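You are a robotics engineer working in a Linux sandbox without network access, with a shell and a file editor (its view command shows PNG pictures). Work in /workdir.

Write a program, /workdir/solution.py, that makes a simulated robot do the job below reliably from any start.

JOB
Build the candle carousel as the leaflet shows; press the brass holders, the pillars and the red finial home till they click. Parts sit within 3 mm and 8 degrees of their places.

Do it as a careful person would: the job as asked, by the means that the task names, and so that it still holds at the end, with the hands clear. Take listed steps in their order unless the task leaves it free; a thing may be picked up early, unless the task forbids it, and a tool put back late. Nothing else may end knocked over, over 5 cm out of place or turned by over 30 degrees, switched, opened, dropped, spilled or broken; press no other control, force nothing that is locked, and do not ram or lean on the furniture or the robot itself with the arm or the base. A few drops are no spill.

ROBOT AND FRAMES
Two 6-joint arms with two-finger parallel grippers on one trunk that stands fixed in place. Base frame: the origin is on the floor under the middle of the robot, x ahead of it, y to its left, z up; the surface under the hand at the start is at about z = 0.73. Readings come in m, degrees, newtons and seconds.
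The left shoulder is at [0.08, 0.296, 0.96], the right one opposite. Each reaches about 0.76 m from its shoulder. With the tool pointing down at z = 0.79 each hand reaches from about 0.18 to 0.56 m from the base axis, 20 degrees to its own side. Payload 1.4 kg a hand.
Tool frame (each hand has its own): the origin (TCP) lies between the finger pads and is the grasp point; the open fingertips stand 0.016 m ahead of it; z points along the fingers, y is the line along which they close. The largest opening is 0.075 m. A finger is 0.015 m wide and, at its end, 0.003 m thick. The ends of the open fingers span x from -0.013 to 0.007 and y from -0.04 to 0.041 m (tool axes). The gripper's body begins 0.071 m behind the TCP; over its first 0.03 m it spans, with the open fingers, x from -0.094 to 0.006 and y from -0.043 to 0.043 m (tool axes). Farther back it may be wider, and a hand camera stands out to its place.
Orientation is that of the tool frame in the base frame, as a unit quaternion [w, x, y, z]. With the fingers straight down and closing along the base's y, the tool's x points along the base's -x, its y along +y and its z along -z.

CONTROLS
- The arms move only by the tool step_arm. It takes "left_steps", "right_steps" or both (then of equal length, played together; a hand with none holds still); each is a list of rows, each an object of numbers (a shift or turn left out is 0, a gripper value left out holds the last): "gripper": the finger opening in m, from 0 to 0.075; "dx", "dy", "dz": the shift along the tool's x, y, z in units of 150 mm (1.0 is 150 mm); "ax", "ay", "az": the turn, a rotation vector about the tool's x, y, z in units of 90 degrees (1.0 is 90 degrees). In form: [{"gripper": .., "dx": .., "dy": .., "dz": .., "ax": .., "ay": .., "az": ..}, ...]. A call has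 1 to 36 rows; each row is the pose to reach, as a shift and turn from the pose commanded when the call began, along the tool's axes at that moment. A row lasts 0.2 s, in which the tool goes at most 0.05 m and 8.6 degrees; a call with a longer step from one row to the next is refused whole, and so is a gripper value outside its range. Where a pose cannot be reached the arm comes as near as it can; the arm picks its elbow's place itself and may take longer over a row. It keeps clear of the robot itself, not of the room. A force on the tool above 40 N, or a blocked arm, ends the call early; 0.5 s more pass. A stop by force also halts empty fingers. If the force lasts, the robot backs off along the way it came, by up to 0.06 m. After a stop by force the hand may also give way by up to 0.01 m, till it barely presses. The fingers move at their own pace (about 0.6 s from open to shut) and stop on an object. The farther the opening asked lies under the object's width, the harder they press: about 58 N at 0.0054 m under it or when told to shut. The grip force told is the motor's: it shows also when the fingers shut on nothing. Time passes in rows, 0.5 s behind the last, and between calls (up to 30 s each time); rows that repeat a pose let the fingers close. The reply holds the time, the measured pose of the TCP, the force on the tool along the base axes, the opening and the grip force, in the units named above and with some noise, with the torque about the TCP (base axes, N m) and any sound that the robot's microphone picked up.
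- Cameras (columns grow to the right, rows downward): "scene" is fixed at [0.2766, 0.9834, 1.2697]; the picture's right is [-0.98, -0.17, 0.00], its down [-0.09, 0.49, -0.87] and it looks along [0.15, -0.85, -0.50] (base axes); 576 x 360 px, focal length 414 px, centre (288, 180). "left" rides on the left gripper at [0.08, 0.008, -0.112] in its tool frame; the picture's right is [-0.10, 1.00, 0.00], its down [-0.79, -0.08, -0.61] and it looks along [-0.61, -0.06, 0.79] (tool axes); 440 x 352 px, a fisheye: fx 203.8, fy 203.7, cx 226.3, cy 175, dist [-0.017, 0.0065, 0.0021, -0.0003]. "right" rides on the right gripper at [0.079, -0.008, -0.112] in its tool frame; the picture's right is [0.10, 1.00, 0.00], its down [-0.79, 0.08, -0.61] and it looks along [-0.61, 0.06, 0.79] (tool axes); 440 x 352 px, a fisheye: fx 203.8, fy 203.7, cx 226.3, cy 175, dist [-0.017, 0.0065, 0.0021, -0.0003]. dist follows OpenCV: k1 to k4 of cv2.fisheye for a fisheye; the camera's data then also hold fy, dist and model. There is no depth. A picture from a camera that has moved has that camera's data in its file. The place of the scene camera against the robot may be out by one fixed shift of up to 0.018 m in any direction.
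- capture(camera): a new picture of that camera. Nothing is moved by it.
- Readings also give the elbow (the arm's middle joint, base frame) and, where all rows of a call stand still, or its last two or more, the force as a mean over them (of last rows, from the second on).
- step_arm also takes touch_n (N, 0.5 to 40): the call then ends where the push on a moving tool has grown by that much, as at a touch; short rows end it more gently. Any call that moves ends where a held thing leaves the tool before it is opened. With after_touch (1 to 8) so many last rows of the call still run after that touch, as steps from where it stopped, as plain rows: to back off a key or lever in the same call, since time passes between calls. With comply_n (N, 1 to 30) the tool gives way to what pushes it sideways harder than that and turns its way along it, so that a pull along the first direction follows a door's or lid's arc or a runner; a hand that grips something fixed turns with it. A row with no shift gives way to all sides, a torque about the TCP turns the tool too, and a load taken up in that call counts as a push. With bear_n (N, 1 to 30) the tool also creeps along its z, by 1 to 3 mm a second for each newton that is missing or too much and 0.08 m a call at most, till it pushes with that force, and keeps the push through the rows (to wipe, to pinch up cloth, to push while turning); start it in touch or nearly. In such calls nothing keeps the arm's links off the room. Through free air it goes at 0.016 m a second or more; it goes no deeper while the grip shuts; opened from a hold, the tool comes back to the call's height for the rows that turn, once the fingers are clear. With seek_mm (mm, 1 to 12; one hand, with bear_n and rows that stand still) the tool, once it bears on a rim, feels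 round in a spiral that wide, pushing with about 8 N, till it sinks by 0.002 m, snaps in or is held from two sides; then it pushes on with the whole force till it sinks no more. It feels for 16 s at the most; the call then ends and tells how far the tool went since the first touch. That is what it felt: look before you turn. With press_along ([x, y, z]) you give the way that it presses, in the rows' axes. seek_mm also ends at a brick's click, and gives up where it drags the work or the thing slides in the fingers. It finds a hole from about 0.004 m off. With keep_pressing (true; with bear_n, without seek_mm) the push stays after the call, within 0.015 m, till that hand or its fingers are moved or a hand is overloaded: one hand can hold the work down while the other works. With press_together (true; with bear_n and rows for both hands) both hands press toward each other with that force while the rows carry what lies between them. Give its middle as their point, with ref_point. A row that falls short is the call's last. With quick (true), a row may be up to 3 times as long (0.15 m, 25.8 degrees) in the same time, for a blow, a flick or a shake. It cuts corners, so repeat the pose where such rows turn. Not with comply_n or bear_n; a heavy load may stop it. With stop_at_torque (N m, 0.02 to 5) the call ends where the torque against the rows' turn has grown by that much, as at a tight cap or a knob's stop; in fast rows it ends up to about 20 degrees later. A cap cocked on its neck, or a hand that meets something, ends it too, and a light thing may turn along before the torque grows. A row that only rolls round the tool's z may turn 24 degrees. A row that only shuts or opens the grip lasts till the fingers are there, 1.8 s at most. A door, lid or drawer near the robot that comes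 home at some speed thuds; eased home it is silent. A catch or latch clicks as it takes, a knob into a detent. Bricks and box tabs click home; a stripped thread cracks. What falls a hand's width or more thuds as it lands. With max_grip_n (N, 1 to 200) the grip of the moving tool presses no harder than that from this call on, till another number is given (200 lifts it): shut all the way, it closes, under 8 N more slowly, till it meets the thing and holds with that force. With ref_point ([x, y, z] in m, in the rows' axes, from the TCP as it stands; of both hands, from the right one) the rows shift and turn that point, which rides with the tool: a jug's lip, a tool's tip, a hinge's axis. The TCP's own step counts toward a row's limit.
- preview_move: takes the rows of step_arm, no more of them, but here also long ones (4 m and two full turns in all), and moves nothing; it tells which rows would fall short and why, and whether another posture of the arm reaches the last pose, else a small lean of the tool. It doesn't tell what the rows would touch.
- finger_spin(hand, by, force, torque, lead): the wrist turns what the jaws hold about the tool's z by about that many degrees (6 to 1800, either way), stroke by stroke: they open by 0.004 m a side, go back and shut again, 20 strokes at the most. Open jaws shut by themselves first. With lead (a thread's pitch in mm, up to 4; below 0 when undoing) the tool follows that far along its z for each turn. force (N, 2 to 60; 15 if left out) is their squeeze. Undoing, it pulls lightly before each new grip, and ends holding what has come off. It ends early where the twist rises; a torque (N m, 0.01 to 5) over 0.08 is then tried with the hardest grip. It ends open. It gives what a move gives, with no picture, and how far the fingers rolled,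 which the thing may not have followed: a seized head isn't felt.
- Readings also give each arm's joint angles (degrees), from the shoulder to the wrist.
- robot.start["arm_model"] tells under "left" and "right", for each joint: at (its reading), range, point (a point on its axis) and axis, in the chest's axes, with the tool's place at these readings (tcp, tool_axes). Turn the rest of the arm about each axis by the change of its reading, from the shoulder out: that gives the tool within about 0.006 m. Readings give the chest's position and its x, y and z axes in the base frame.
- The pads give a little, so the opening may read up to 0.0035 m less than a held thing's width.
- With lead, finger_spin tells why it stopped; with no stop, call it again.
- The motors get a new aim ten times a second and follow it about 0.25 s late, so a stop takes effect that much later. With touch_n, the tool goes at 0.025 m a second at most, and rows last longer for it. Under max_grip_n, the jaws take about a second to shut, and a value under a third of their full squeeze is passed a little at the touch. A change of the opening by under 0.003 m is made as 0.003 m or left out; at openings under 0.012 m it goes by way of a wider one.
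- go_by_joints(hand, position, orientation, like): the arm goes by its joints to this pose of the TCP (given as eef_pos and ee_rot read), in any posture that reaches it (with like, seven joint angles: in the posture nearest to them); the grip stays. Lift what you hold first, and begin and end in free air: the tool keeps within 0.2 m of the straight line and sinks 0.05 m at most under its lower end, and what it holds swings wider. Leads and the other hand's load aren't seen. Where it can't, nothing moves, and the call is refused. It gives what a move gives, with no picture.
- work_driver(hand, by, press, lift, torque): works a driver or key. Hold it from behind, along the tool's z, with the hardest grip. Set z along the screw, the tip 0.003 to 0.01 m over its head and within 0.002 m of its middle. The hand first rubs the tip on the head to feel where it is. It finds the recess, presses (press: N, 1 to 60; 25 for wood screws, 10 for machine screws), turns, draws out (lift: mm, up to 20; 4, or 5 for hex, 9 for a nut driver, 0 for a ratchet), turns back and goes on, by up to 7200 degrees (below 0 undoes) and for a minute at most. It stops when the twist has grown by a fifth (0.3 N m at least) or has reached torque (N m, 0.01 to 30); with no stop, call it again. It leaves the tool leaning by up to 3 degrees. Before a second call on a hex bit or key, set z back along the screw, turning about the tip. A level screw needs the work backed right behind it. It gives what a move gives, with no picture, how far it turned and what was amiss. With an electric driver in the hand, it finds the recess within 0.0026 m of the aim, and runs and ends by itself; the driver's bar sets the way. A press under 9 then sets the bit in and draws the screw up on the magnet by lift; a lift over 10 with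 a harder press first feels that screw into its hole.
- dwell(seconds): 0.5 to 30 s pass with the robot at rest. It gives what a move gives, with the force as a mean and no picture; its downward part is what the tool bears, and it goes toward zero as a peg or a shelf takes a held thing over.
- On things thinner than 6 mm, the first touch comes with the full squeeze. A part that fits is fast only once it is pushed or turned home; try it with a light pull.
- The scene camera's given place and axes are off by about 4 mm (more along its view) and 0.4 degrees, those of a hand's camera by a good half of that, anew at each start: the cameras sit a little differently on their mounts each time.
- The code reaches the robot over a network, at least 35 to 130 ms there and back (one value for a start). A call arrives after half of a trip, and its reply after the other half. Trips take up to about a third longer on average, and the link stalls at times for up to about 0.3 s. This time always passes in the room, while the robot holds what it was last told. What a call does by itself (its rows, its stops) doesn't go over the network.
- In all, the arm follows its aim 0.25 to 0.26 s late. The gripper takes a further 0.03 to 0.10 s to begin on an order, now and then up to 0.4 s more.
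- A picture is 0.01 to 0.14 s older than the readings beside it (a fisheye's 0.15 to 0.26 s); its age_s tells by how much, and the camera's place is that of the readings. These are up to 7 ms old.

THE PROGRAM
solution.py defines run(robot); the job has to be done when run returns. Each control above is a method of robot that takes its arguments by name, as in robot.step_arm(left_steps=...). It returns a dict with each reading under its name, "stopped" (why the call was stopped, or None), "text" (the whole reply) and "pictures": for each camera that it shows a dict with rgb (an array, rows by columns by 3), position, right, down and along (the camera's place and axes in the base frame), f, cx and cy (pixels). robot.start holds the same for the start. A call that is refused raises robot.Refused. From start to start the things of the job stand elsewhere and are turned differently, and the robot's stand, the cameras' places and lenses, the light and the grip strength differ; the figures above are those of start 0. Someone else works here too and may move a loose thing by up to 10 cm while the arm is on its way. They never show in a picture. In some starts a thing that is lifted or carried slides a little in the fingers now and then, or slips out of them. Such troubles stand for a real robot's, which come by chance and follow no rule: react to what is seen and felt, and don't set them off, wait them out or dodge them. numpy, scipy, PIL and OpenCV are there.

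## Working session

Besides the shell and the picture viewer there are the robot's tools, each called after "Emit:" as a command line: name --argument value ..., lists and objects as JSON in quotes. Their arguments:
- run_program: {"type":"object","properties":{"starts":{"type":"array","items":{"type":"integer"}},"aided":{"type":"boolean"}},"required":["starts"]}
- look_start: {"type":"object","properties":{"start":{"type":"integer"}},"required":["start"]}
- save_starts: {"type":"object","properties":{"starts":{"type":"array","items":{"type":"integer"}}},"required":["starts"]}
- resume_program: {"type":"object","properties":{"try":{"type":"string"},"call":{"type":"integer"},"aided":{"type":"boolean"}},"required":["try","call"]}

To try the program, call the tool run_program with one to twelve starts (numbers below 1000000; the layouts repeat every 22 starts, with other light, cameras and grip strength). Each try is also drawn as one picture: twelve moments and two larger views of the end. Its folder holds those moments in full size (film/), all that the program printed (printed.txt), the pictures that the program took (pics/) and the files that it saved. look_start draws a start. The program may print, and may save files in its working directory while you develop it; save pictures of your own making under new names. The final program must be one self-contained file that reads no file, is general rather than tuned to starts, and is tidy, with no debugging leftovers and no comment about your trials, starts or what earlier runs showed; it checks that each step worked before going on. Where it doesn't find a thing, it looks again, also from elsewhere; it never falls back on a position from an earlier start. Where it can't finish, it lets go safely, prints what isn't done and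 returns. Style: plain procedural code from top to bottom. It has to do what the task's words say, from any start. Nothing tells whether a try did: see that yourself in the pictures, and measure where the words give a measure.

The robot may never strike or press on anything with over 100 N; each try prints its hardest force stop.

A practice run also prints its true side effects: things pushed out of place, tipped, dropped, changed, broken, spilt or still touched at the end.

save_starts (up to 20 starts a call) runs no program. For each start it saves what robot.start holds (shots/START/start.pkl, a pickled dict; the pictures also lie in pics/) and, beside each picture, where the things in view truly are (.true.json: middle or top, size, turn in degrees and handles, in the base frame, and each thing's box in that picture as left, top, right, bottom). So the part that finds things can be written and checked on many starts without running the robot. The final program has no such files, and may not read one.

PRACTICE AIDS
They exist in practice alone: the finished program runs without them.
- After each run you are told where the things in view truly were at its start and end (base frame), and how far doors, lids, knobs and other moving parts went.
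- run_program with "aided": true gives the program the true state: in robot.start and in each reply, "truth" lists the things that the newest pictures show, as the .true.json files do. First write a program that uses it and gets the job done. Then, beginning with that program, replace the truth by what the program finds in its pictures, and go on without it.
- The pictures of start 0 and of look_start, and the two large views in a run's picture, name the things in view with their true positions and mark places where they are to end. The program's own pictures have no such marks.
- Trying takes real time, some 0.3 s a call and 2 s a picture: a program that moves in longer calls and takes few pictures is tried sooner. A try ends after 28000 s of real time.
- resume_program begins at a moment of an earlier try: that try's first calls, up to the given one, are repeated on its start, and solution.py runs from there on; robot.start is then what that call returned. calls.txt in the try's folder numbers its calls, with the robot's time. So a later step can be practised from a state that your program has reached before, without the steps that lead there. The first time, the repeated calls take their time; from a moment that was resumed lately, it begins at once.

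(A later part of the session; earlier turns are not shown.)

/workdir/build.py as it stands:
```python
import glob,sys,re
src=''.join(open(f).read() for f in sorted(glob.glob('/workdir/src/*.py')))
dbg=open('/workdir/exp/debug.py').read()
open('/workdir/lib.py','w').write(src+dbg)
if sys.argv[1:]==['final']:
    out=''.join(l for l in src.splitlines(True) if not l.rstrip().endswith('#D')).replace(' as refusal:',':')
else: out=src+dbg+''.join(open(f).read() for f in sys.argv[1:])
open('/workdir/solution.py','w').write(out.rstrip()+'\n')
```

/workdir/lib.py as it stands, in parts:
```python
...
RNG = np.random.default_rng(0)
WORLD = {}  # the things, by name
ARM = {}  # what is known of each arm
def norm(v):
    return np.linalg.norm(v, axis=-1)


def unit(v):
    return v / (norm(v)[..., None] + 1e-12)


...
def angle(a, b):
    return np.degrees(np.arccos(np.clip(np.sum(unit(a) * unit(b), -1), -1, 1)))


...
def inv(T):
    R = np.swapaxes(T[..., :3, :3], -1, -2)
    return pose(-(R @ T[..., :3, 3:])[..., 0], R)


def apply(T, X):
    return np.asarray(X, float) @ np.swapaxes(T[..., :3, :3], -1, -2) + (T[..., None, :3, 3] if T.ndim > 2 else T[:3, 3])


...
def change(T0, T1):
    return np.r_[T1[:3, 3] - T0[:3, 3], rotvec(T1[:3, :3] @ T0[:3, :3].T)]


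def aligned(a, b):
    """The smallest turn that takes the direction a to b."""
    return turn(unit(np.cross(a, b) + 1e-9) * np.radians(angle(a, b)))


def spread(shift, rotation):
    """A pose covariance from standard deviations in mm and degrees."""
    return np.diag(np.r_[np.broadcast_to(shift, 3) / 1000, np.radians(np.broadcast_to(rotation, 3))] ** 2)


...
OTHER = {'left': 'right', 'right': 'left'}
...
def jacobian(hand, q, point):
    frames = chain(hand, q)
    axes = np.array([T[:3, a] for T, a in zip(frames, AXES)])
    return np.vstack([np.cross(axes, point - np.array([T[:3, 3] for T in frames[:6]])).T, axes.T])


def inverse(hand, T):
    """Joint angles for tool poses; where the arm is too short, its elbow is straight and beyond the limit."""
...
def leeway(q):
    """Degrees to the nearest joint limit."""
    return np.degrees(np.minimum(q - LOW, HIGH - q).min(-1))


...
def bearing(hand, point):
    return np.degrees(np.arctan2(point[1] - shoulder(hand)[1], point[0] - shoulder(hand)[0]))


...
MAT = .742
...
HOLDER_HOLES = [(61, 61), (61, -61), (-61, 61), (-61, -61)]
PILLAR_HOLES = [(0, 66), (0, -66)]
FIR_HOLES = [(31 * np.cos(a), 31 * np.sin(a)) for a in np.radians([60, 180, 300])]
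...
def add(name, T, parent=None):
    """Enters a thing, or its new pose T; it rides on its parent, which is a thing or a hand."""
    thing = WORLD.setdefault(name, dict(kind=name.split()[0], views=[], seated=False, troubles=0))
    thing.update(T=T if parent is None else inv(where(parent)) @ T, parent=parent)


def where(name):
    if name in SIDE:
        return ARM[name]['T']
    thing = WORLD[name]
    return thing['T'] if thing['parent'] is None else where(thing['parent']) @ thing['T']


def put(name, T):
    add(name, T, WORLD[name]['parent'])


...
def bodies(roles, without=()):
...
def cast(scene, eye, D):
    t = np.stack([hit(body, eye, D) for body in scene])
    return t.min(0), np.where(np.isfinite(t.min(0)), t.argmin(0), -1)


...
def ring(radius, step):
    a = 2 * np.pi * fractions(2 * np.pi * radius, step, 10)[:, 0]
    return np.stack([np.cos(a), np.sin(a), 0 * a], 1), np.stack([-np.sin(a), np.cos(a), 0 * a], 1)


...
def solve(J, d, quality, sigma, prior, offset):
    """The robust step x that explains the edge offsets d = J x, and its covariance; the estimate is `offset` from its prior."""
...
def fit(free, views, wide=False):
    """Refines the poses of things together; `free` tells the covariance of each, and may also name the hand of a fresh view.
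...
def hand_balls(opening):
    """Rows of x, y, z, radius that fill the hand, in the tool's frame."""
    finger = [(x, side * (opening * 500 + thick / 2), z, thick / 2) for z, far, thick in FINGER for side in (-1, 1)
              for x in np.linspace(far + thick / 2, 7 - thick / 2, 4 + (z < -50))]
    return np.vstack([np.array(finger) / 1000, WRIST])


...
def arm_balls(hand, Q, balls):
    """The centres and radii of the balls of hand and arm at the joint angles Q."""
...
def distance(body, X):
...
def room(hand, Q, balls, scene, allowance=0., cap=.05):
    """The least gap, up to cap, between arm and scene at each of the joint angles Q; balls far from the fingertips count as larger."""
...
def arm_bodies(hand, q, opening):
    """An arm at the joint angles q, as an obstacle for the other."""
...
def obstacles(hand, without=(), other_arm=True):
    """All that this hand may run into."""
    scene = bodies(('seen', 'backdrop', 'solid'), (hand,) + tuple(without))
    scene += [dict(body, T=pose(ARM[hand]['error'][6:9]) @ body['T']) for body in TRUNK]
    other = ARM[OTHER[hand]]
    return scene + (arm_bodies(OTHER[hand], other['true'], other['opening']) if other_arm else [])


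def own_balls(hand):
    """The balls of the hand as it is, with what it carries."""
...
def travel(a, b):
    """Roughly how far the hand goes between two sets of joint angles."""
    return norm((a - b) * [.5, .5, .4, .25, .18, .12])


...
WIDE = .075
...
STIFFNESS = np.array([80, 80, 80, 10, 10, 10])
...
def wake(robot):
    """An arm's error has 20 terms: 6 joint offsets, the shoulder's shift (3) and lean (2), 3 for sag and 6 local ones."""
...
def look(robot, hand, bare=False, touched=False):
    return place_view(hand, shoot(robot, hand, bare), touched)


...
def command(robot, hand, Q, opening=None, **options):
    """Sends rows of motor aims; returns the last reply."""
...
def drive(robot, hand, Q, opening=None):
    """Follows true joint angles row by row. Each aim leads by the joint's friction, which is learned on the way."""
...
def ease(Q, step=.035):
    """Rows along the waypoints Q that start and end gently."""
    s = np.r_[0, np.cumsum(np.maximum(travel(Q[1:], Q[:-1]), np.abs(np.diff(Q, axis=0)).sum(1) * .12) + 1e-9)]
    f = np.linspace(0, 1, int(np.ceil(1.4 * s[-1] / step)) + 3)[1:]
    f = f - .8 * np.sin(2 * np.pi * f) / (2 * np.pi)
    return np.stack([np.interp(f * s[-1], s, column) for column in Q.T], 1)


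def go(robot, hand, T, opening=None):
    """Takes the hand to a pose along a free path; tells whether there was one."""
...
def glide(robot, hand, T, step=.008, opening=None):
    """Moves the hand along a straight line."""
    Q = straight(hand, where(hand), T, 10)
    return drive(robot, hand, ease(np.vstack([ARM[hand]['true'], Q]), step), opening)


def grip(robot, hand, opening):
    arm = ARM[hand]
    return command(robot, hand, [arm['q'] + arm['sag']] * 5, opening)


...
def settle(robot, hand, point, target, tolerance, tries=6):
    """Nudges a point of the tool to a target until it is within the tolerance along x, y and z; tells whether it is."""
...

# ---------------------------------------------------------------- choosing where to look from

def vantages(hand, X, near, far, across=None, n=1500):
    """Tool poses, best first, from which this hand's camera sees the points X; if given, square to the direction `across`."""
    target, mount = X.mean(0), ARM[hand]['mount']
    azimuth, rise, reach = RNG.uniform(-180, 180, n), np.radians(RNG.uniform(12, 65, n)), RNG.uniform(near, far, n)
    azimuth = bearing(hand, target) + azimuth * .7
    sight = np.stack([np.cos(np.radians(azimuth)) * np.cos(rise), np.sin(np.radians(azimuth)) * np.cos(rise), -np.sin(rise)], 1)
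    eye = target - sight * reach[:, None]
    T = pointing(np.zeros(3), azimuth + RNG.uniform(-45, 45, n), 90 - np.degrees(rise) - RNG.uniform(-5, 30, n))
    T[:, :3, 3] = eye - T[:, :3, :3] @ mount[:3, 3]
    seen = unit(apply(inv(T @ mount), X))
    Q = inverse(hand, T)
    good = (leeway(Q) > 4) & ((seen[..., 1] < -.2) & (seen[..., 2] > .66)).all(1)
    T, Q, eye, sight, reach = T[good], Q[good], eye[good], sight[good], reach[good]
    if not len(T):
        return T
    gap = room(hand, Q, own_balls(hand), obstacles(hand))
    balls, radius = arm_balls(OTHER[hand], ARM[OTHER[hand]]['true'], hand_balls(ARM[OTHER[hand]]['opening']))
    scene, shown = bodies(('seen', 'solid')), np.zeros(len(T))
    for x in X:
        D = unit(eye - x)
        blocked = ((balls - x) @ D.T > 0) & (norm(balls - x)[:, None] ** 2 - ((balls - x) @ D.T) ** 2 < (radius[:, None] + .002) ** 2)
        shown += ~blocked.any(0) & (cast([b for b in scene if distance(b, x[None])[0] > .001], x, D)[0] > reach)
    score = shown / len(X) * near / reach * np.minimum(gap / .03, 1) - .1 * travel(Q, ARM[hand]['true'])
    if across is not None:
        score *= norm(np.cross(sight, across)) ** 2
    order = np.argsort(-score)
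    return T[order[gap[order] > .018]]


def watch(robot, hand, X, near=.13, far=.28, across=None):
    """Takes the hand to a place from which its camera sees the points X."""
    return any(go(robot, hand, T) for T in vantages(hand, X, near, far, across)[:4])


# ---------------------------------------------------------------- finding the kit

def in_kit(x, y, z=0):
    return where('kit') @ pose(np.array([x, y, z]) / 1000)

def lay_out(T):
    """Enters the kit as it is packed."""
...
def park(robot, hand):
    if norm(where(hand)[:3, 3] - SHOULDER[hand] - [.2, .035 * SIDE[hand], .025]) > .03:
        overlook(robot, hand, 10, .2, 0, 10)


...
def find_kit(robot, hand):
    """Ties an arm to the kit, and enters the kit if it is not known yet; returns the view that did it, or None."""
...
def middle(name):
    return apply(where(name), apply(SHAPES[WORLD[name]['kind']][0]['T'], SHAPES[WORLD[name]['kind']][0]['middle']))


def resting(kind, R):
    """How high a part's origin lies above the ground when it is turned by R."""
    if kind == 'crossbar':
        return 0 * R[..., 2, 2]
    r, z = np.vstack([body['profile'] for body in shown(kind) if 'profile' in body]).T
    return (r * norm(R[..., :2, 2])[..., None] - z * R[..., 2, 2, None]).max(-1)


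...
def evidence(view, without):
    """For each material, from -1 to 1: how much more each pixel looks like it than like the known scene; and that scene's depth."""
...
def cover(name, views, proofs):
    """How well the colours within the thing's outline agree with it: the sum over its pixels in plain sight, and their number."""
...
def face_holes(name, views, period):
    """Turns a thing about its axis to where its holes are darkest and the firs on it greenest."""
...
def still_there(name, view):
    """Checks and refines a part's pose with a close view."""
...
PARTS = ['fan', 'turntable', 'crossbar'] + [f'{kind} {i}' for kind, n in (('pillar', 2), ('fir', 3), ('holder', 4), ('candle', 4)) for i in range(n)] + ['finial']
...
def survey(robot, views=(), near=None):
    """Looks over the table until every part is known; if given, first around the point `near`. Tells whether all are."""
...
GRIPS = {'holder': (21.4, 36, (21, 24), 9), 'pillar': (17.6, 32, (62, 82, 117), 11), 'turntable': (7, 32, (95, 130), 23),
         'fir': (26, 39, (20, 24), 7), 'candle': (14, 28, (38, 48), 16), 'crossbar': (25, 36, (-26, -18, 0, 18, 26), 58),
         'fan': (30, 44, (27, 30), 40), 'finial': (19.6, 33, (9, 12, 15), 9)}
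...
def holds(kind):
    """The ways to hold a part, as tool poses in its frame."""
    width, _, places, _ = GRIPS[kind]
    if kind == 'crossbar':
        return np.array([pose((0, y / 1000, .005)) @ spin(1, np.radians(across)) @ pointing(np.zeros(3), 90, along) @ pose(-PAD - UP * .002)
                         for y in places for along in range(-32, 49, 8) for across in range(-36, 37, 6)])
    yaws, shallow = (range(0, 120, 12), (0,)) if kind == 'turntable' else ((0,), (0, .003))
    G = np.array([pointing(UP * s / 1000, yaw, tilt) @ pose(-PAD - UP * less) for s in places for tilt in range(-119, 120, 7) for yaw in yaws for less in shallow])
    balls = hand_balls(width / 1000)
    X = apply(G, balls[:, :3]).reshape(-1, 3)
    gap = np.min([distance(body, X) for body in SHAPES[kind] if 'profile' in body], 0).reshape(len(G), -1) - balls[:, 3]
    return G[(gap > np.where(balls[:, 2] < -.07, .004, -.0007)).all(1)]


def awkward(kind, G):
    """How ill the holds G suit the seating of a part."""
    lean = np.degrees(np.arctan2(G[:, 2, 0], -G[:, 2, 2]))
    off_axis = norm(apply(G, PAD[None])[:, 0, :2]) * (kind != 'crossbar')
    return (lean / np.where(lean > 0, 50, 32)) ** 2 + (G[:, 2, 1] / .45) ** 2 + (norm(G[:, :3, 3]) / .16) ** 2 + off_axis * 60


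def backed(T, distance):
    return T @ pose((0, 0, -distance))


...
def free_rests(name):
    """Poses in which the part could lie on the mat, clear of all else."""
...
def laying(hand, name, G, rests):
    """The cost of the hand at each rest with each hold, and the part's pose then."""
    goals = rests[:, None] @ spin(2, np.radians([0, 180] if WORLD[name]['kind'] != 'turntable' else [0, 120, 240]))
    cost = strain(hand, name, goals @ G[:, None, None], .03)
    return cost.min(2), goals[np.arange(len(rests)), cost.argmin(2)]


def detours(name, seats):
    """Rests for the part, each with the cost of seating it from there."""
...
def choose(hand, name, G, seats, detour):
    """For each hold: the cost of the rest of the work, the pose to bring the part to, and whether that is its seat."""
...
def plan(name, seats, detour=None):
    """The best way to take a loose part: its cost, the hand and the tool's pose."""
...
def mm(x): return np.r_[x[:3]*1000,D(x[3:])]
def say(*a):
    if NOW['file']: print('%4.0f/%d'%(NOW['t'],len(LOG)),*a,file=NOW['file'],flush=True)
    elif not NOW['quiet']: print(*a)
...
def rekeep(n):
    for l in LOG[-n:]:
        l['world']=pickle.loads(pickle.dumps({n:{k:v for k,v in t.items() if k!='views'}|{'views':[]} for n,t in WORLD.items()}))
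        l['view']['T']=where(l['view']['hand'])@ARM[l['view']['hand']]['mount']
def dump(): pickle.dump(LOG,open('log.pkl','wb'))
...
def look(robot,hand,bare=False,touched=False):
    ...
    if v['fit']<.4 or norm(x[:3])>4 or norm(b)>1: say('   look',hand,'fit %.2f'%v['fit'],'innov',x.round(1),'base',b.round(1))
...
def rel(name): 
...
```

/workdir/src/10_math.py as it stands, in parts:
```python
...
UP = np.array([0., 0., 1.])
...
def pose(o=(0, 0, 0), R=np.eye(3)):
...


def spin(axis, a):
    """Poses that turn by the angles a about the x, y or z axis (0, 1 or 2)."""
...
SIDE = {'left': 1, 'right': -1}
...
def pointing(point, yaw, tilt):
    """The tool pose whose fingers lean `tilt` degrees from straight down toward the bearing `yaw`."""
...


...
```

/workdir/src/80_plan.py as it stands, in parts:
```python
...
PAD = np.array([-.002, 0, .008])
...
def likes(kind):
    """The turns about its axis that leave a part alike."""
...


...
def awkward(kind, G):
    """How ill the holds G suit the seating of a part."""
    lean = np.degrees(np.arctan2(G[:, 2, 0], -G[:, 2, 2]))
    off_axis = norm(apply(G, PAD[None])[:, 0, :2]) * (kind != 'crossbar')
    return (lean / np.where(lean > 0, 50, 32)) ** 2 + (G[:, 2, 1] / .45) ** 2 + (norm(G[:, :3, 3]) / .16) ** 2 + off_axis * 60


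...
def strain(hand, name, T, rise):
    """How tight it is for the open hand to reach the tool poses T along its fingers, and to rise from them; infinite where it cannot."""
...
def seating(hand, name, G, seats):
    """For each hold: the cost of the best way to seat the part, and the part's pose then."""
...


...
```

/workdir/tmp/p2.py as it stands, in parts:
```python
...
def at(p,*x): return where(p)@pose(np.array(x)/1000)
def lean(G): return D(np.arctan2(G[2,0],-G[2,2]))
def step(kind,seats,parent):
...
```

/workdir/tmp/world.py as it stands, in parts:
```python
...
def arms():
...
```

```bash
cd /workdir && sed -i 's/np.arctan2(G\[:, 2, 0\], -G/np.arctan2(-G[:, 2, 0], -G/' src/80_plan.py && sed -i 's/np.arctan2(G\[2,0\],-G/np.arctan2(-G[2,0],-G/' tmp/p2.py && python build.py && cat > tmp/p3.py <<'E'
from world import *
def at(p,*x): return where(p)@pose(np.array(x)/1000)
P=np.array([(y,al,ac,d) for y in (-70,-62,-26,-18,0,18,26,62,70) for al in range(-48,49,8) for ac in range(-48,49,6) for d in (.002,.005)])
G=np.array([pose((0,y/1000,.005))@spin(1,rad(ac))@pointing(np.zeros(3),90,al)@pose(-PAD-UP*d) for y,al,ac,d in P])
for B in [(.575,.02),(.575,.07),(.575,.12),(.525,.17),(.525,.02)]:
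    arms(); lay_out(pose(B+(MAT,)))
    for i,(x,y) in enumerate(PILLAR_HOLES): add(f'pillar {i}',at('base',x,y,9),'base')
    for i,(x,y) in enumerate(HOLDER_HOLES): add(f'candle {i}',at('base',x,y,23),'base')
    add('turntable',at('base',0,0,7),'base')
    tk=strain('right','crossbar',where('crossbar')@likes('crossbar')@G[:,None],.03).min(1)
    print(B,'take',[(P[i].round(3).tolist(),tk[i].round(1)) for i in np.argsort(tk+(P[:,2]/25)**2)[:3]])
    for h in SIDE:
        c=seating(h,'crossbar',G,[at('base',0,0,135)])[0]; print('   ',h,[(P[i].tolist(),c[i].round(1)) for i in np.argsort(c)[:3]], 'both',(c+tk).min() if h=='right' else '')
E
python tmp/p3.py | sed 's/np.float64//g'
```

```text
(0.575, 0.02) take [([18.0, 0.0, 30.0, 0.005], (0.3)), ([70.0, 0.0, 30.0, 0.005], (0.3)), ([0.0, 0.0, 30.0, 0.005], (0.3))]
    left [([-26.0, 32.0, 18.0, 0.005], (1.1)), ([-26.0, 32.0, 18.0, 0.002], (1.1)), ([70.0, -8.0, -18.0, 0.005], (1.1))] both 
    right [([-26.0, 40.0, -18.0, 0.002], (1.3)), ([-26.0, 40.0, -18.0, 0.005], (1.3)), ([-18.0, 40.0, -18.0, 0.005], (1.3))] both 2.182124940319808
(0.575, 0.07) take [([70.0, 0.0, 30.0, 0.005], (0.3)), ([18.0, 0.0, 30.0, 0.005], (0.3)), ([0.0, 0.0, 30.0, 0.005], (0.4))]
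    left [([26.0, -8.0, -18.0, 0.002], (0.8)), ([26.0, -8.0, -18.0, 0.005], (0.8)), ([62.0, -16.0, -12.0, 0.002], (0.9))] both 
    right [([-26.0, 48.0, -18.0, 0.002], (1.6)), ([-26.0, 48.0, -18.0, 0.005], (1.6)), ([-70.0, 40.0, -18.0, 0.005], (1.6))] both 2.521438851236603
(0.575, 0.12) take [([70.0, 0.0, 30.0, 0.005], (0.3)), ([70.0, -8.0, 30.0, 0.005], (0.4)), ([18.0, -8.0, 30.0, 0.005], (0.4))]
    left [([18.0, -16.0, -12.0, 0.002], (0.6)), ([26.0, -16.0, -12.0, 0.002], (0.7)), ([18.0, -16.0, -12.0, 0.005], (0.7))] both 
    right [([-70.0, 48.0, -18.0, 0.005], (1.9)), ([-26.0, 48.0, -24.0, 0.005], (1.9)), ([-70.0, 40.0, -24.0, 0.005], (1.9))] both 3.7863512409929805
(0.525, 0.17) take [([70.0, -16.0, 18.0, 0.005], (0.2)), ([70.0, -24.0, 18.0, 0.005], (0.2)), ([70.0, -8.0, 18.0, 0.005], (0.2))]
    left [([26.0, 0.0, -12.0, 0.002], (0.3)), ([26.0, 0.0, -12.0, 0.005], (0.3)), ([18.0, 0.0, -12.0, 0.002], (0.4))] both 
    right [([-70.0, 48.0, -12.0, 0.005], (1.6)), ([-70.0, 40.0, -18.0, 0.005], (1.6)), ([-70.0, 48.0, -12.0, 0.002], (1.6))] both 2.011133523591995
(0.525, 0.02) take [([18.0, 0.0, 18.0, 0.005], (0.1)), ([70.0, 0.0, 18.0, 0.005], (0.1)), ([0.0, 0.0, 18.0, 0.005], (0.1))]
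    left [([-26.0, 24.0, 12.0, 0.005], (0.6)), ([-26.0, 24.0, 12.0, 0.002], (0.6)), ([-26.0, 32.0, 6.0, 0.002], (0.7))] both 
    right [([-26.0, 32.0, -12.0, 0.002], (0.8)), ([-26.0, 32.0, -12.0, 0.005], (0.8)), ([-18.0, 32.0, -12.0, 0.005], (0.8))] both 1.1666114095272424
```

```bash
cd /workdir && python - <<'E'
p='src/80_plan.py'; s=open(p).read()
s=s.replace("(-26, -18, 0, 18, 26), 58)","(-68, -26, 0, 18, 26, 68), 58)")
s=s.replace("""pose(-PAD - UP * .002)
                         for y in places for along in range(-32, 49, 8) for across in range(-36, 37, 6)])""","""pose(-PAD - UP * less)
                         for y in places for along in range(-32, 49, 8) for across in range(-36, 37, 6) for less in (.002, .004)])""")
s=s.replace("""    off_axis = norm(apply(G, PAD[None])[:, 0, :2]) * (kind != 'crossbar')
""","""    shallow = -(G[:, :3, 2] * (apply(G, PAD[None])[:, 0] - UP * .005 if kind == 'crossbar' else 0)).sum(1)
""") if False else s
a=s.index("def awkward"); b=s.index("def backed")
s=s[:a]+'''def awkward(kind, G):
    """How ill the holds G suit the seating of a part."""
    lean = np.degrees(np.arctan2(-G[:, 2, 0], -G[:, 2, 2]))
    pad = apply(G, PAD[None])[:, 0]
    shallow = np.abs(pad[:, 2] - .005) if kind == 'crossbar' else norm(pad[:, :2])
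    return (lean / np.where(lean > 0, 50, 32)) ** 2 + (G[:, 2, 1] / .45) ** 2 + (norm(pad) / .14) ** 2 + 80 * shallow


'''+s[b:]
open(p,'w').write(s)

p='src/60_watch.py'; s=open(p).read()
s='''# ---------------------------------------------------------------- choosing where to look from

def vantages(hand, X, across, ahead, n=2500):
    """Tool poses, best first, from which this hand's camera sees the points X and much of the kit, if it can square to the
    direction `across`. They keep clear of the other arm, also at the joint angles `ahead`."""
    target, mount, other = X.mean(0), ARM[hand]['mount'], OTHER[hand]
    azimuth, rise = bearing(hand, target) + RNG.uniform(-110, 110, n), RNG.uniform(8 if target[2] < MAT + .1 else -5, 60, n)
    reach = RNG.uniform(.13, .33, n)
    sight = (spin(2, np.radians(azimuth)) @ spin(1, np.radians(rise)))[:, :3, 0]
    eye = target - sight * reach[:, None]
    T = pointing(np.zeros(3), azimuth + RNG.uniform(-45, 45, n), 90 - rise - RNG.uniform(-5, 40, n))
    T[:, :3, 3] = eye - T[:, :3, :3] @ mount[:3, 3]
    seen, Q = unit(apply(inv(T @ mount), X)), inverse(hand, T)
    clear = (seen[..., 1] < -.2) | ((np.abs(seen[..., 0]) < .18) & (seen[..., 1] < .05))
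    good = (leeway(Q) > 4) & (clear & (seen[..., 2] > .76)).all(1)
    T, Q, eye, sight, reach = T[good], Q[good], eye[good], sight[good], reach[good]
    if not len(T):
        return T
    scene = obstacles(hand) + [body for q in ahead for body in arm_bodies(other, q, WIDE)]
    load = [name for name in WORLD if WORLD[name]['parent'] == other]
    gap = room(hand, Q, own_balls(hand), scene + [dict(b, T=pose(-.05 * UP) @ b['T']) for b in bodies(('seen', 'solid')) if b['names'][0] in load])
    balls, radius = arm_balls(other, ARM[other]['true'], hand_balls(ARM[other]['opening']))
    scene, shown = [b for b in bodies(('seen',)) if b['names'][0] not in load], np.zeros(len(T))
    for x in X:
        D = unit(eye - x)
        blocked = ((balls - x) @ D.T > 0) & (norm(balls - x)[:, None] ** 2 - ((balls - x) @ D.T) ** 2 < (radius[:, None] + .002) ** 2)
        shown += ~blocked.any(0) & (cast([b for b in scene if distance(b, x[None])[0] > .001], x, D)[0] > reach)
    marks = unit(apply(inv(T @ mount), apply(where('base'), .108 * ring(1, .5)[0] + .02 * UP)))
    kit = ((marks[..., 1] < .15) & (marks[..., 2] > .62)).mean(1)
    score = shown / len(X) * .13 / reach * np.minimum(gap / .03, 1) * (.3 + .7 * kit) * (.15 + norm(np.cross(sight, across)) ** 2)
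    order = np.argsort(.08 * travel(Q, ARM[hand]['true']) - score)
    return T[order[gap[order] > .018]]


def watch(robot, hand, X, across, ahead=()):
    """Takes the hand to a place from which its camera sees the points X."""
    return any(go(robot, hand, T, WIDE) for T in vantages(hand, X, across, ahead)[:5])


'''
open(p,'w').write(s)
E
cat > src/85_handle.py <<'E'
# ---------------------------------------------------------------- taking a part and laying it down

def opening_for(name):
    return GRIPS[WORLD[name]['kind']][1] / 1000


def holding(hand, name):
    width = GRIPS[WORLD[name]['kind']][0] / 1000
    return max(width - .005, .002) < ARM[hand]['opening'] < width + .011


def raised(T, height):
    return pose(UP * height) @ T


def in_grip(hand, name, shift, rotation):
    """The covariance of a held part's pose: it slides along the pads, and turns most easily about the line between them."""
    T, arm = where(hand), np.eye(6)
    arm[:3, 3:] = np.cross(np.eye(3), where(name)[:3, 3] - apply(T, PAD)).T
    A = arm @ block_diag(T[:3, :3], T[:3, :3])
    return A @ spread((shift, .7, shift), (rotation, 2 * rotation, rotation)) @ A.T


def standoff(hand, name, T):
    """The pose from which the open hand goes straight to the tool pose T."""
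    options = np.array([backed(T, distance) for distance in (.045, .055, .07, .085, .1)])
    Q = inverse(hand, options)
    gap = room(hand, Q, hand_balls(opening_for(name)), obstacles(hand, other_arm=False))
    return options[np.argmax(np.minimum(gap, .012) - (leeway(Q) < 1) - 1e-4 * np.arange(len(Q)))]


def let_go(robot, hand, name, parent):
    """Opens the fingers and draws them back; the part now rides on its new parent."""
    grip(robot, hand, opening_for(name))
    add(name, where(name), parent)
    glide(robot, hand, standoff(hand, name, where(hand)), .014)


def lose(robot, name):
    """Forgets where a part was, and looks for it."""
    near = middle(name)
    say('LOST', name, rel(name))  #D
    del WORLD[name]
    for hand in SIDE:
        if where(hand)[2, 3] < MAT + .12 and room(hand, ARM[hand]['true'][None], own_balls(hand), obstacles(hand))[0] < .02:
            glide(robot, hand, backed(where(hand), .04), .014)
    return survey(robot, near=near)


def take(robot, name, seats, detour):
    """Picks up a loose part; returns the hand that has it, or None."""
    thing, hand, T = WORLD[name], None, None
    for attempt in range(4):
        before = hand, T
        cost, hand, T = plan(name, seats, detour)
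        say('  plan', name, rel(name), 'cost %.1f' % cost, hand, '' if hand is None else lean_of(inv(where(name)) @ T))  #D
        if hand is None:
            return None
        if attempt and hand == before[0]:
            kept = where(name) @ likes(thing['kind']) @ hold
            kept = kept[np.argmin(angle(kept[:, :3, 1], before[1][:3, 1]) + angle(kept[:, :3, 2], before[1][:3, 2]))]
            if strain(hand, name, kept, .04) + choose(hand, name, hold[None], seats, detour)[0][0] < cost + .5:
                T = kept
            if norm(change(before[1], T) * [1, 1, 1, .08, .08, .08]) < .022:
                break
        hold = inv(where(name)) @ T
        park(robot, OTHER[hand])
        if not go(robot, hand, standoff(hand, name, T), opening_for(name)):
            thing['tried'] = thing.get('tried', []) + [T]
            hand = None
        elif not still_there(name, look(robot, hand, bare=True)):
            lose(robot, name)
            return None
    if hand is None:
        return None
    thing['tried'] = thing.get('tried', []) + [T]
    hold = inv(where(name)) @ T
    if norm(change(where(hand), standoff(hand, name, T)) * [1, 1, 1, .08, .08, .08]) > .006:
        glide(robot, hand, standoff(hand, name, T), .014)
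    glide(robot, hand, backed(T, .002))
    view, start = look(robot, hand), where(name)
    share = fit({name: spread((1.5, 1.5, .7), 1.5)}, [view] + thing['views'][:1])
    total, area = cover(name, [view], [evidence(view, (name,))])
    say('  at', name, 'share %.2f cover %.2f' % (share, total / (area + 30)), mm(change(start, where(name))).round(1), 'miss', (apply(inv(T), apply(where(hand), PAD)) - PAD) * 1000)  #D
    if area > 60 and total < 0 and share < .3:
        lose(robot, name)
        return None
    T = where(name) @ hold
    settle(robot, hand, PAD, apply(T, PAD), np.full(3, .0016), 3)
    grip(robot, hand, 0)
    if not holding(hand, name):
        say('  MISSED', name, ARM[hand]['opening'])  #D
        grip(robot, hand, opening_for(name))
        lose(robot, name)
        return None
    G = inv(where(hand)) @ where(name)
    G[1, 3] -= apply(G, apply(hold, PAD))[1]
    add(name, where(hand) @ G, hand)
    thing.update(views=[], tried=[])
    glide(robot, hand, raised(where(hand), .04))
    view = look(robot, hand)
    share = fit({name: in_grip(hand, name, 2.5, 4)}, [view], wide=True) if holding(hand, name) else 0
    say('  held', name, 'opening %.1f share %.2f' % (ARM[hand]['opening'] * 1000, share), 'moved', mm(change(G, thing['T'])).round(1), lean_of(inv(thing['T'])))  #D
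    rekeep(1)  #D
    return hand


def lay_down(robot, hand, name, goal):
    """Puts the part down at a rest on the mat."""
    if not go(robot, hand, raised(goal @ inv(WORLD[name]['T']), .025)):
        return False
    look(robot, hand)
    if holding(hand, name):
        glide(robot, hand, raised(goal @ inv(WORLD[name]['T']), .001), .005)
        low = resting(WORLD[name]['kind'], where(name)[:3, :3]) + MAT
        settle(robot, hand, WORLD[name]['T'][:3, 3], np.r_[where(name)[:2, 3], low + .0005], np.array([.01, .01, .001]), 2)
        let_go(robot, hand, name, None)
        say('  laid', name, rel(name))  #D
        if not still_there(name, look(robot, hand)):
            lose(robot, name)
    return True


# ---------------------------------------------------------------- seating a part

SNAPS = ('holder', 'pillar', 'finial')
FLEX = np.array([900, 600, 900, 300, 300, 300])


def seat_pose(seat):
    parent, place = seat
    return where(parent) @ pose(np.array(place) / 1000)


def offset(name, seat):
    return apply(inv(seat_pose(seat)), where(name)[:3, 3])


def measure(robot, hand, name, seat, touched=False):
    """Measures the held part and its seat with both cameras; returns the share of the part's edges that were found."""
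    views = [look(robot, h, touched=touched) for h in (hand, OTHER[hand])]
    free = {name: in_grip(hand, name, 1.5, 2.5)}
    if seat[0] == 'turntable' or WORLD[name]['kind'] == 'crossbar':
        if WORLD[name]['kind'] == 'fir':
            face_holes('turntable', views, 30)
        free['turntable'] = spread((.3, .3, .1), (.8, .8, 3))
    free.update({view['hand']: view['cov'] + spread(.3, .1) for view in views})
    share = fit(free, views, wide=touched)
    rekeep(2)  #D
    say('   measure %.2f' % share, 'off', (offset(name, seat) * 1000).round(1), 'tilt', D((inv(seat_pose(seat)) @ where(name))[:2, 2]).round(1), 'F', ARM[hand]['force'].round(0), 'TT', D(where('turntable')[:2, 2]).round(1) if 'turntable' in free else '')  #D
    return share


def squared(name, seat, height):
    """The held part's pose when it is set square above its seat."""
    T, R = seat_pose(seat), where(name)[:3, :3]
    if WORLD[name]['kind'] == 'crossbar':
        R = where('base')[:3, :3] @ spin(2, np.pi * (R[:, 1] @ where('base')[:3, 1] < 0))[:3, :3]
    else:
        R = aligned(R[:, 2], T[:3, 2]) @ R
    return pose(apply(T, UP * height), R)


def aim(robot, hand, name, seat, entry, aside):
    """Sets the part just above where it enters, such that a turn of the shoulder alone lands it there; returns that height."""
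    tip = WORLD[name]['T'][:3, 3]
    arc = jacobian(hand, ARM[hand]['true'], where(name)[:3, 3])[:3, 1]
    for _ in range(2):
        height = np.clip(offset(name, seat)[2] - entry, .001, .005)
        settle(robot, hand, tip, apply(seat_pose(seat), UP * entry) + aside + arc * height / arc[2], np.array([.0004, .0004, .002]), 3)
    height = offset(name, seat)[2] - entry
    say('   aimed', ((where(name)[:3, 3] - arc * height / arc[2] - apply(seat_pose(seat), UP * entry)) * 1000)[:2].round(1), 'from %.1f' % (height * 1000))  #D
    return height


def push(robot, hand, name, drop, depth, forces, count):
    """Lands the part from the height `drop`, then pushes it down by `depth` with a growing force while the wrist wobbles."""
    arm, shoulder_only = ARM[hand], np.eye(6)[1]
    J = jacobian(hand, arm['true'], where(name)[:3, 3])
    start = arm['q'] + arm['sag'] + shoulder_only * arm['lag']
    land, J = -shoulder_only * drop / J[2, 1], J[:3]
    Q = [start + land * f for f in np.linspace(0, 1, 5)] if drop > 0 else []
    if depth > .008:
        sink = inverse(hand, raised(where(hand), -depth)) - arm['true']
        start = start + (1 - shoulder_only) * arm['lag'] * np.clip(sink / np.radians(1), -1, 1)
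    else:
        ease_of = np.diag([.01, 1, .05, 1, 1, .05])
        sink = ease_of @ J.T @ np.linalg.solve(J @ ease_of @ J.T + 1e-4 * np.eye(3), -UP * depth)
    for i, (f, force) in enumerate(zip(np.linspace(0, 1, count), np.linspace(*forces, count))):
        swing = (1.6 * arm['lag'] + .2 * min(force, 10) * norm(J.T) / STIFFNESS) * (i < count - 1)
        wobble = swing * [0, 0, 0, np.cos(i * np.pi / 2), np.sin(i * np.pi / 2), 0]
        Q.append(start + land + sink * f - force * J[2] * (1 / STIFFNESS + 1 / FLEX) + wobble)
    reply = command(robot, hand, np.array(Q))
    say('   pushed %.0f N' % forces[1], 'reads', (offset_now(name) * 1000).round(1), 'F', arm['force'].round(0))  #D
    relax(robot, hand)
    return reply


def relax(robot, hand):
    """Takes the load off the arm where it is."""
    arm = ARM[hand]
    command(robot, hand, np.linspace(arm['aim'], arm['q'] + arm['sag'] - .5 * np.eye(6)[1] * arm['lag'], 4)[1:])


def enter(robot, hand, name, seat, entry):
    """Gets the part past the height at which it meets the rim of its seat; tells whether it did."""
    for attempt in range(7):
        depth = entry - offset(name, seat)[2]
        if depth > .0022 or not holding(hand, name):
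            break
        if depth > .0009 and attempt % 2:
            push(robot, hand, name, 0, .003, (3, 8), 12)
        else:
            glide(robot, hand, squared(name, seat, entry + .003) @ inv(WORLD[name]['T']))
            measure(robot, hand, name, seat)
            aside = RNG.standard_normal(3) * [.0007, .0007, 0] * (attempt > 1)
            push(robot, hand, name, aim(robot, hand, name, seat, entry, aside), .003, (1, 4), 16)
        measure(robot, hand, name, seat, True)
    return holding(hand, name) and entry - offset(name, seat)[2] > .0022


def lower(robot, hand, name, seat, to):
    """Lets an entered part down to a height above its seat, as far as it goes with little force."""
    for _ in range(3):
        height = offset(name, seat)[2]
        if height < to + .0015 or not holding(hand, name):
            return
        push(robot, hand, name, 0, height - to, (1, 3), int(8 + 500 * (height - to)))
        measure(robot, hand, name, seat, True)


def press(robot, hand, name):
    """Presses harder and harder until the part clicks; tells whether it did."""
    for forces in ((2, 9), (6, 15), (10, 21), (14, 27), (18, 32)):
        reply = push(robot, hand, name, 0, .003, forces, 9)
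        if 'snap' in reply['text'] or 'click' in reply['text']:
            return True
        if reply['stopped'] or not holding(hand, name):
            break
    return False


def insert(robot, hand, name, seat, goal):
    """Puts the held part into its seat, lets go and checks it."""
    thing, other, kind = WORLD[name], OTHER[hand], WORLD[name]['kind']
    entry, G = GRIPS[kind][3] / 1000, inv(thing['T'])
    NOW['seat'] = seat  #D
    if not go(robot, hand, raised(goal @ G, entry + .012)):
        return False
    X = apply(seat_pose(seat), np.array([(x, y, entry + z) for x, y in ((.01, 0), (-.01, 0), (0, .01), (0, -.01)) for z in (.002, .012, .03)]))
    watch(robot, other, X, unit(X.mean(0) - (where(hand) @ ARM[hand]['mount'])[:3, 3]), inverse(hand, goal @ G)[None])
    if not holding(hand, name):
        return False
    if kind == 'fir':
        face_holes('turntable', [look(robot, other)], 120)
    measure(robot, hand, name, seat, True)
    stages = [(seat, entry)]
    if kind == 'crossbar':
        stages = [(('turntable', (0, 0, 135 - SPINDLE)), height) for height in (entry, entry - .04)] + [(seat, .014)]
    for (place, height), following in zip(stages, [height + .003 for _, height in stages[1:]] + [0]):
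        if not enter(robot, hand, name, place, height):
            glide(robot, hand, raised(where(hand), max(entry + .012 - offset(name, seat)[2], .005)))
            return False
        if kind not in SNAPS:
            lower(robot, hand, name, place, following)
    clicked = kind in SNAPS and press(robot, hand, name)
    let_go(robot, hand, name, seat[0])
    views = [look(robot, h, touched=True) for h in (hand, other)]
    put(name, squared(name, seat, 0))
    share = fit({name: spread((1, 1, 3), 2)}, views, wide=True)
    rekeep(2)  #D
    say('  SEATED?', name, 'click', clicked, 'share %.2f' % share, 'off', (offset(name, seat) * 1000).round(1), 'tilt', D((inv(seat_pose(seat)) @ where(name))[:2, 2]).round(1))  #D
    thing['seated'] = clicked or (kind not in SNAPS and share > .3 and norm(offset(name, seat)) < .003)
    if thing['seated']:
        thing['seat'] = seat
        if kind in SNAPS:
            put(name, squared(name, seat, 0))
    return True


E
cat > src/90_run.py <<'E'
# ---------------------------------------------------------------- the job

SPINDLE = 7  # mm from the mat to the seated spindle's foot


def free_seats(kind):
    """The seats for this kind of part that are still empty, the farthest from the robot first."""
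    seats = {'holder': [('base', (x, y, 11)) for x, y in HOLDER_HOLES],
             'pillar': [('base', (x, y, 9)) for x, y in PILLAR_HOLES],
             'turntable': [('base', (0, 0, SPINDLE))],
             'fir': [('turntable', (x, y, 27)) for x, y in FIR_HOLES],
             'candle': [('base', (x, y, 23.2)) for x, y in HOLDER_HOLES],
             'crossbar': [('base', (0, 0, 135))],
             'fan': [('turntable', (0, 0, 146))],
             'finial': [('turntable', (0, 0, 177))]}[kind]
    taken = [thing['seat'] for thing in WORLD.values() if thing['seated']]
    return sorted([seat for seat in seats if seat not in taken], key=lambda seat: seat_pose(seat)[0, 3] * (1 if kind == 'fir' else -1))


def carry(robot, hand, name, seat, goals, detour):
    """Brings the held part to its seat, or to a rest from which it can be taken better."""
    for _ in range(3):
        if name not in WORLD or WORLD[name]['parent'] != hand or not holding(hand, name):
            break
        if WORLD[name]['kind'] not in ('crossbar', 'turntable', 'fan'):
            closing = WORLD[name]['T'][1, :2]
            put(name, where(name) @ spin(2, np.arctan2(closing[1], closing[0]) - np.pi / 2))
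        G = inv(WORLD[name]['T'])[None]
        cost, goal, final = choose(hand, name, G, goals, detour)
        if cost[0] > 6:
            cost, goal, final = choose(hand, name, G, goals, detours(name, goals))
        say('  carry', name, 'cost %.1f' % cost[0], 'to seat' if final[0] else 'to rest')  #D
        if not np.isfinite(cost[0]):
            break
        park(robot, OTHER[hand])
        insert(robot, hand, name, seat, goal[0]) if final[0] else lay_down(robot, hand, name, goal[0])
    if name in WORLD and WORLD[name]['parent'] == hand:
        if holding(hand, name):
            return put_away(robot, hand, name)
        lose(robot, name)


def put_away(robot, hand, name):
    """Lays a held part down wherever that is easiest."""
    cost, goals = laying(hand, name, inv(WORLD[name]['T'])[None], free_rests(name))
    park(robot, OTHER[hand])
    return any(lay_down(robot, hand, name, goals[0, i]) for i in np.argsort(cost[0])[:3] if np.isfinite(cost[0, i]))


def build(robot, kind):
    """Seats all parts of a kind; tells whether that is done."""
    for _ in range(4 + 5 * len(free_seats(kind))):
        if not free_seats(kind):
            break
        names = [name for name in PARTS if name.split()[0] == kind and name in WORLD and not WORLD[name]['seated']]
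        if not names:
            survey(robot)
            continue
        if kind == 'fir':
            bring_hole(robot)
        seat = free_seats(kind)[0]
        goals = [seat_pose(seat) @ spin(2, np.radians(a)) for a in ((-15, 0, 15, 30) if kind == 'turntable' else (0,))]
        cost, name = min((plan(name, goals)[0], name) for name in names)
        detour = detours(name, goals) if cost > 2.8 else None
        if detour is not None:
            cost, name = min((plan(name, goals, detour)[0], name) for name in names)
        say(kind.upper(), name, seat, 'cost %.1f' % cost)  #D
        hand = take(robot, name, goals, detour)
        if hand:
            carry(robot, hand, name, seat, goals, detour)
    return not free_seats(kind)


def run(robot):
    wake(robot)
    views = [find_kit(robot, hand) for hand in SIDE]
    if not all(views):
        print('Not done: the kit was not found.')
        return
    survey(robot, views)
    for kind in ('holder', 'pillar', 'turntable', 'fir', 'candle', 'crossbar', 'fan', 'finial'):
        if not build(robot, kind):
            print(f'Not done: the {kind} step and those after it.')
            break
    for hand in SIDE:
        park(robot, hand)


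E
cat > src/87_turn.py <<'E'
# ---------------------------------------------------------------- turning the turntable

def azimuth(point):
    """Degrees about the spindle, from the side that faces the robot."""
    x, y = where('turntable')[:2, 3] - point[:2]
    return np.degrees(np.arctan2(y, x))


def strokes(wanted):
    """Ways to turn the turntable by pushing a fir with shut fingers, best first: the hand, its poses and the turn they give."""
    firs = [name for name in WORLD if WORLD[name]['kind'] == 'fir' and WORLD[name]['seated']]
    way, arc, n, found = np.sign(wanted), np.arange(-80, 81, 5), 120, []
    points = where('turntable')[:3, 3] - .036 * spin(2, np.radians(arc))[:, :3, 0] + UP * .051
    for hand in SIDE:
        R = pointing(np.zeros((n, 3)), RNG.uniform(-40, 40, n), RNG.uniform(30, 65, n)) @ spin(2, np.radians(RNG.uniform(-50, 50, n)))
        T = pose(points)[None] @ R[:, None] @ pose((0, 0, -.011))
        Q = inverse(hand, T)
        gap = room(hand, Q.reshape(-1, 6), hand_balls(0), obstacles(hand, firs, False), .007, .008).reshape(n, -1) * (leeway(Q) > 2)
        for fir in firs:
            behind = way * (azimuth(where(fir)[:3, 3]) - arc)
            for i in range(n):
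                free = [j for j in np.argsort(-behind) if 31 - abs(wanted) - 3 < behind[j] < 48]
                free = free[:next((k for k, j in enumerate(free) if gap[i, j] < .004), len(free))]
                if len(free) > 4 and behind[free[0]] > 36:
                    found.append((31 - behind[free[-1]] + 1000 * gap[i, free].min(), hand, T[i, free], way * (31 - behind[free[-1]])))
    return sorted(found, key=lambda item: -item[0])


def bring_hole(robot):
    """Turns the turntable until an empty hole faces the robot."""
    for _ in range(5):
        at = min([azimuth(seat_pose(seat)[:3, 3]) for seat in free_seats('fir')], key=abs)
        say('  hole at %.0f' % at)  #D
        if abs(at) < 33:
            return
        options = [stroke + (wanted,) for wanted in (-at, np.sign(at) * 360 - at) for stroke in strokes(wanted)[:3] if abs(wanted) < 230]
        for _, hand, T, turned, _ in sorted(options, key=lambda option: abs(option[4] - option[3])):
            park(robot, OTHER[hand])
            if go(robot, hand, backed(T[0], .04), 0):
                look(robot, hand)
                glide(robot, hand, T[0])
                drive(robot, hand, ease(np.vstack([ARM[hand]['true'], inverse(hand, T[1:])]), .003))
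                glide(robot, hand, backed(T[-2], .012))
                glide(robot, hand, backed(T[-2], .05), .014, WIDE)
                put('turntable', where('turntable') @ spin(2, np.radians(turned)))
                face_holes('turntable', [look(robot, hand, touched=True)], 360)
                rekeep(1)  #D
                say('  stroke', hand, '%.0f' % turned)  #D
                break
        else:
            return


E
cat >> exp/debug.py <<'E'
def lean_of(G): return 'lean %.0f/%.0f at %s'%(D(np.arctan2(-G[2,0],-G[2,2])),D(np.arcsin(G[2,1])),(apply(G,PAD)*1000).round())
def offset_now(name): return offset(name,NOW['seat'])
E
cat > exp/full.py <<'E'
_run=run
def run(robot):
    import traceback
    NOW['file']=open('trace.txt','w'); t=time.time()
    try: _run(robot)
    except Exception: say(traceback.format_exc()); print(traceback.format_exc()[-600:])
    dump(); print('seated',sum(t['seated'] for t in WORLD.values()),'of 17; robot time %.0f'%NOW['t'],'cpu %.0f'%time.process_time())
E
cat > exp/steps.py <<'E'
ONLY=[]
_build=build
def build(robot,kind):
    if kind not in ONLY: return True
    return _build(robot,kind)
E
python build.py && python -m pyflakes lib.py 2>&1 | head; export OMP_NUM_THREADS=1; (python tmp/p2.py 19 0 3 & python tmp/p2.py 7 18 8; wait)
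```

```text
python3.13: No module named pyflakes
19 [575.  20.] 18s H l35(0.9) l49(2.4) l-84>t42>l0(0.3) l-84>t42>l28(0.7) | P r42(1.0) r28(0.6) | T r42(1.3) | F l42(1.0) r42(1.0) r42(1.4) | C l49(1.4) r56(1.6) r35(0.7) r-7(0.4) | X r8x-30(2.7) | W l42(0.9) | N r91>t90>r49(1.8)
7 [425.  70.] 20s H l0(0.2) l-7(0.3) l0(0.2) l-91>t105>l84>t42>r0(0.3) | P r28(0.6) r7(0.4) | T r35(1.0) | F r-7(0.6) r-7(0.6) r-7(0.6) | C l7(0.2) l14(0.3) r21(0.4) r0(0.2) | X r32x0(0.8) | W l14(0.3) | N r70(2.8)
18 [525. 120.] 11s H l21(0.5) l28(0.7) l0(0.2) FAIL | P l35(0.8) r28(0.7) | T r42(1.3) | F l-14(0.8) l-14(0.9) l42(1.1) | C l21(0.4) r49(1.3) l28(0.5) r21(0.5) | X r32x-18(2.0) | W l28(0.4) | N r70(2.9)
0 [475. 170.] 13s H l0(0.2) l-7(0.3) l0(0.2) l-21(0.9) | P l21(0.5) l28(0.6) | T r42(1.5) | F l-14(1.0) l42(1.1) l42(1.1) | C l7(0.2) l14(0.3) l0(0.3) l21(0.4) | X r40x-6(1.6) | W l14(0.3) | N r70(3.1)
8 [575.  70.] 13s H l35(0.9) l42(1.2) l0(0.2) l21(0.6) | P l49(1.3) r35(0.8) | T r42(1.3) | F l42(1.0) r42(1.1) r42(1.3) | C l49(1.4) r56(1.7) r42(0.9) r28(0.5) | X r16x-30(3.3) | W l35(0.7) | N r77(3.3)
3 [575. 120.] 18s H l28(0.7) l35(1.0) l0(0.2) l112>t42>l28(0.8) | P l42(1.0) r42(1.0) | T r49(1.6) | F l-14(0.9) l42(1.0) l42(1.1) | C l49(1.4) r63(2.4) l35(0.7) r28(0.6) | X r32x-30(5.9) | W l35(0.6) | N r-70>t90>r70(3.5)
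```

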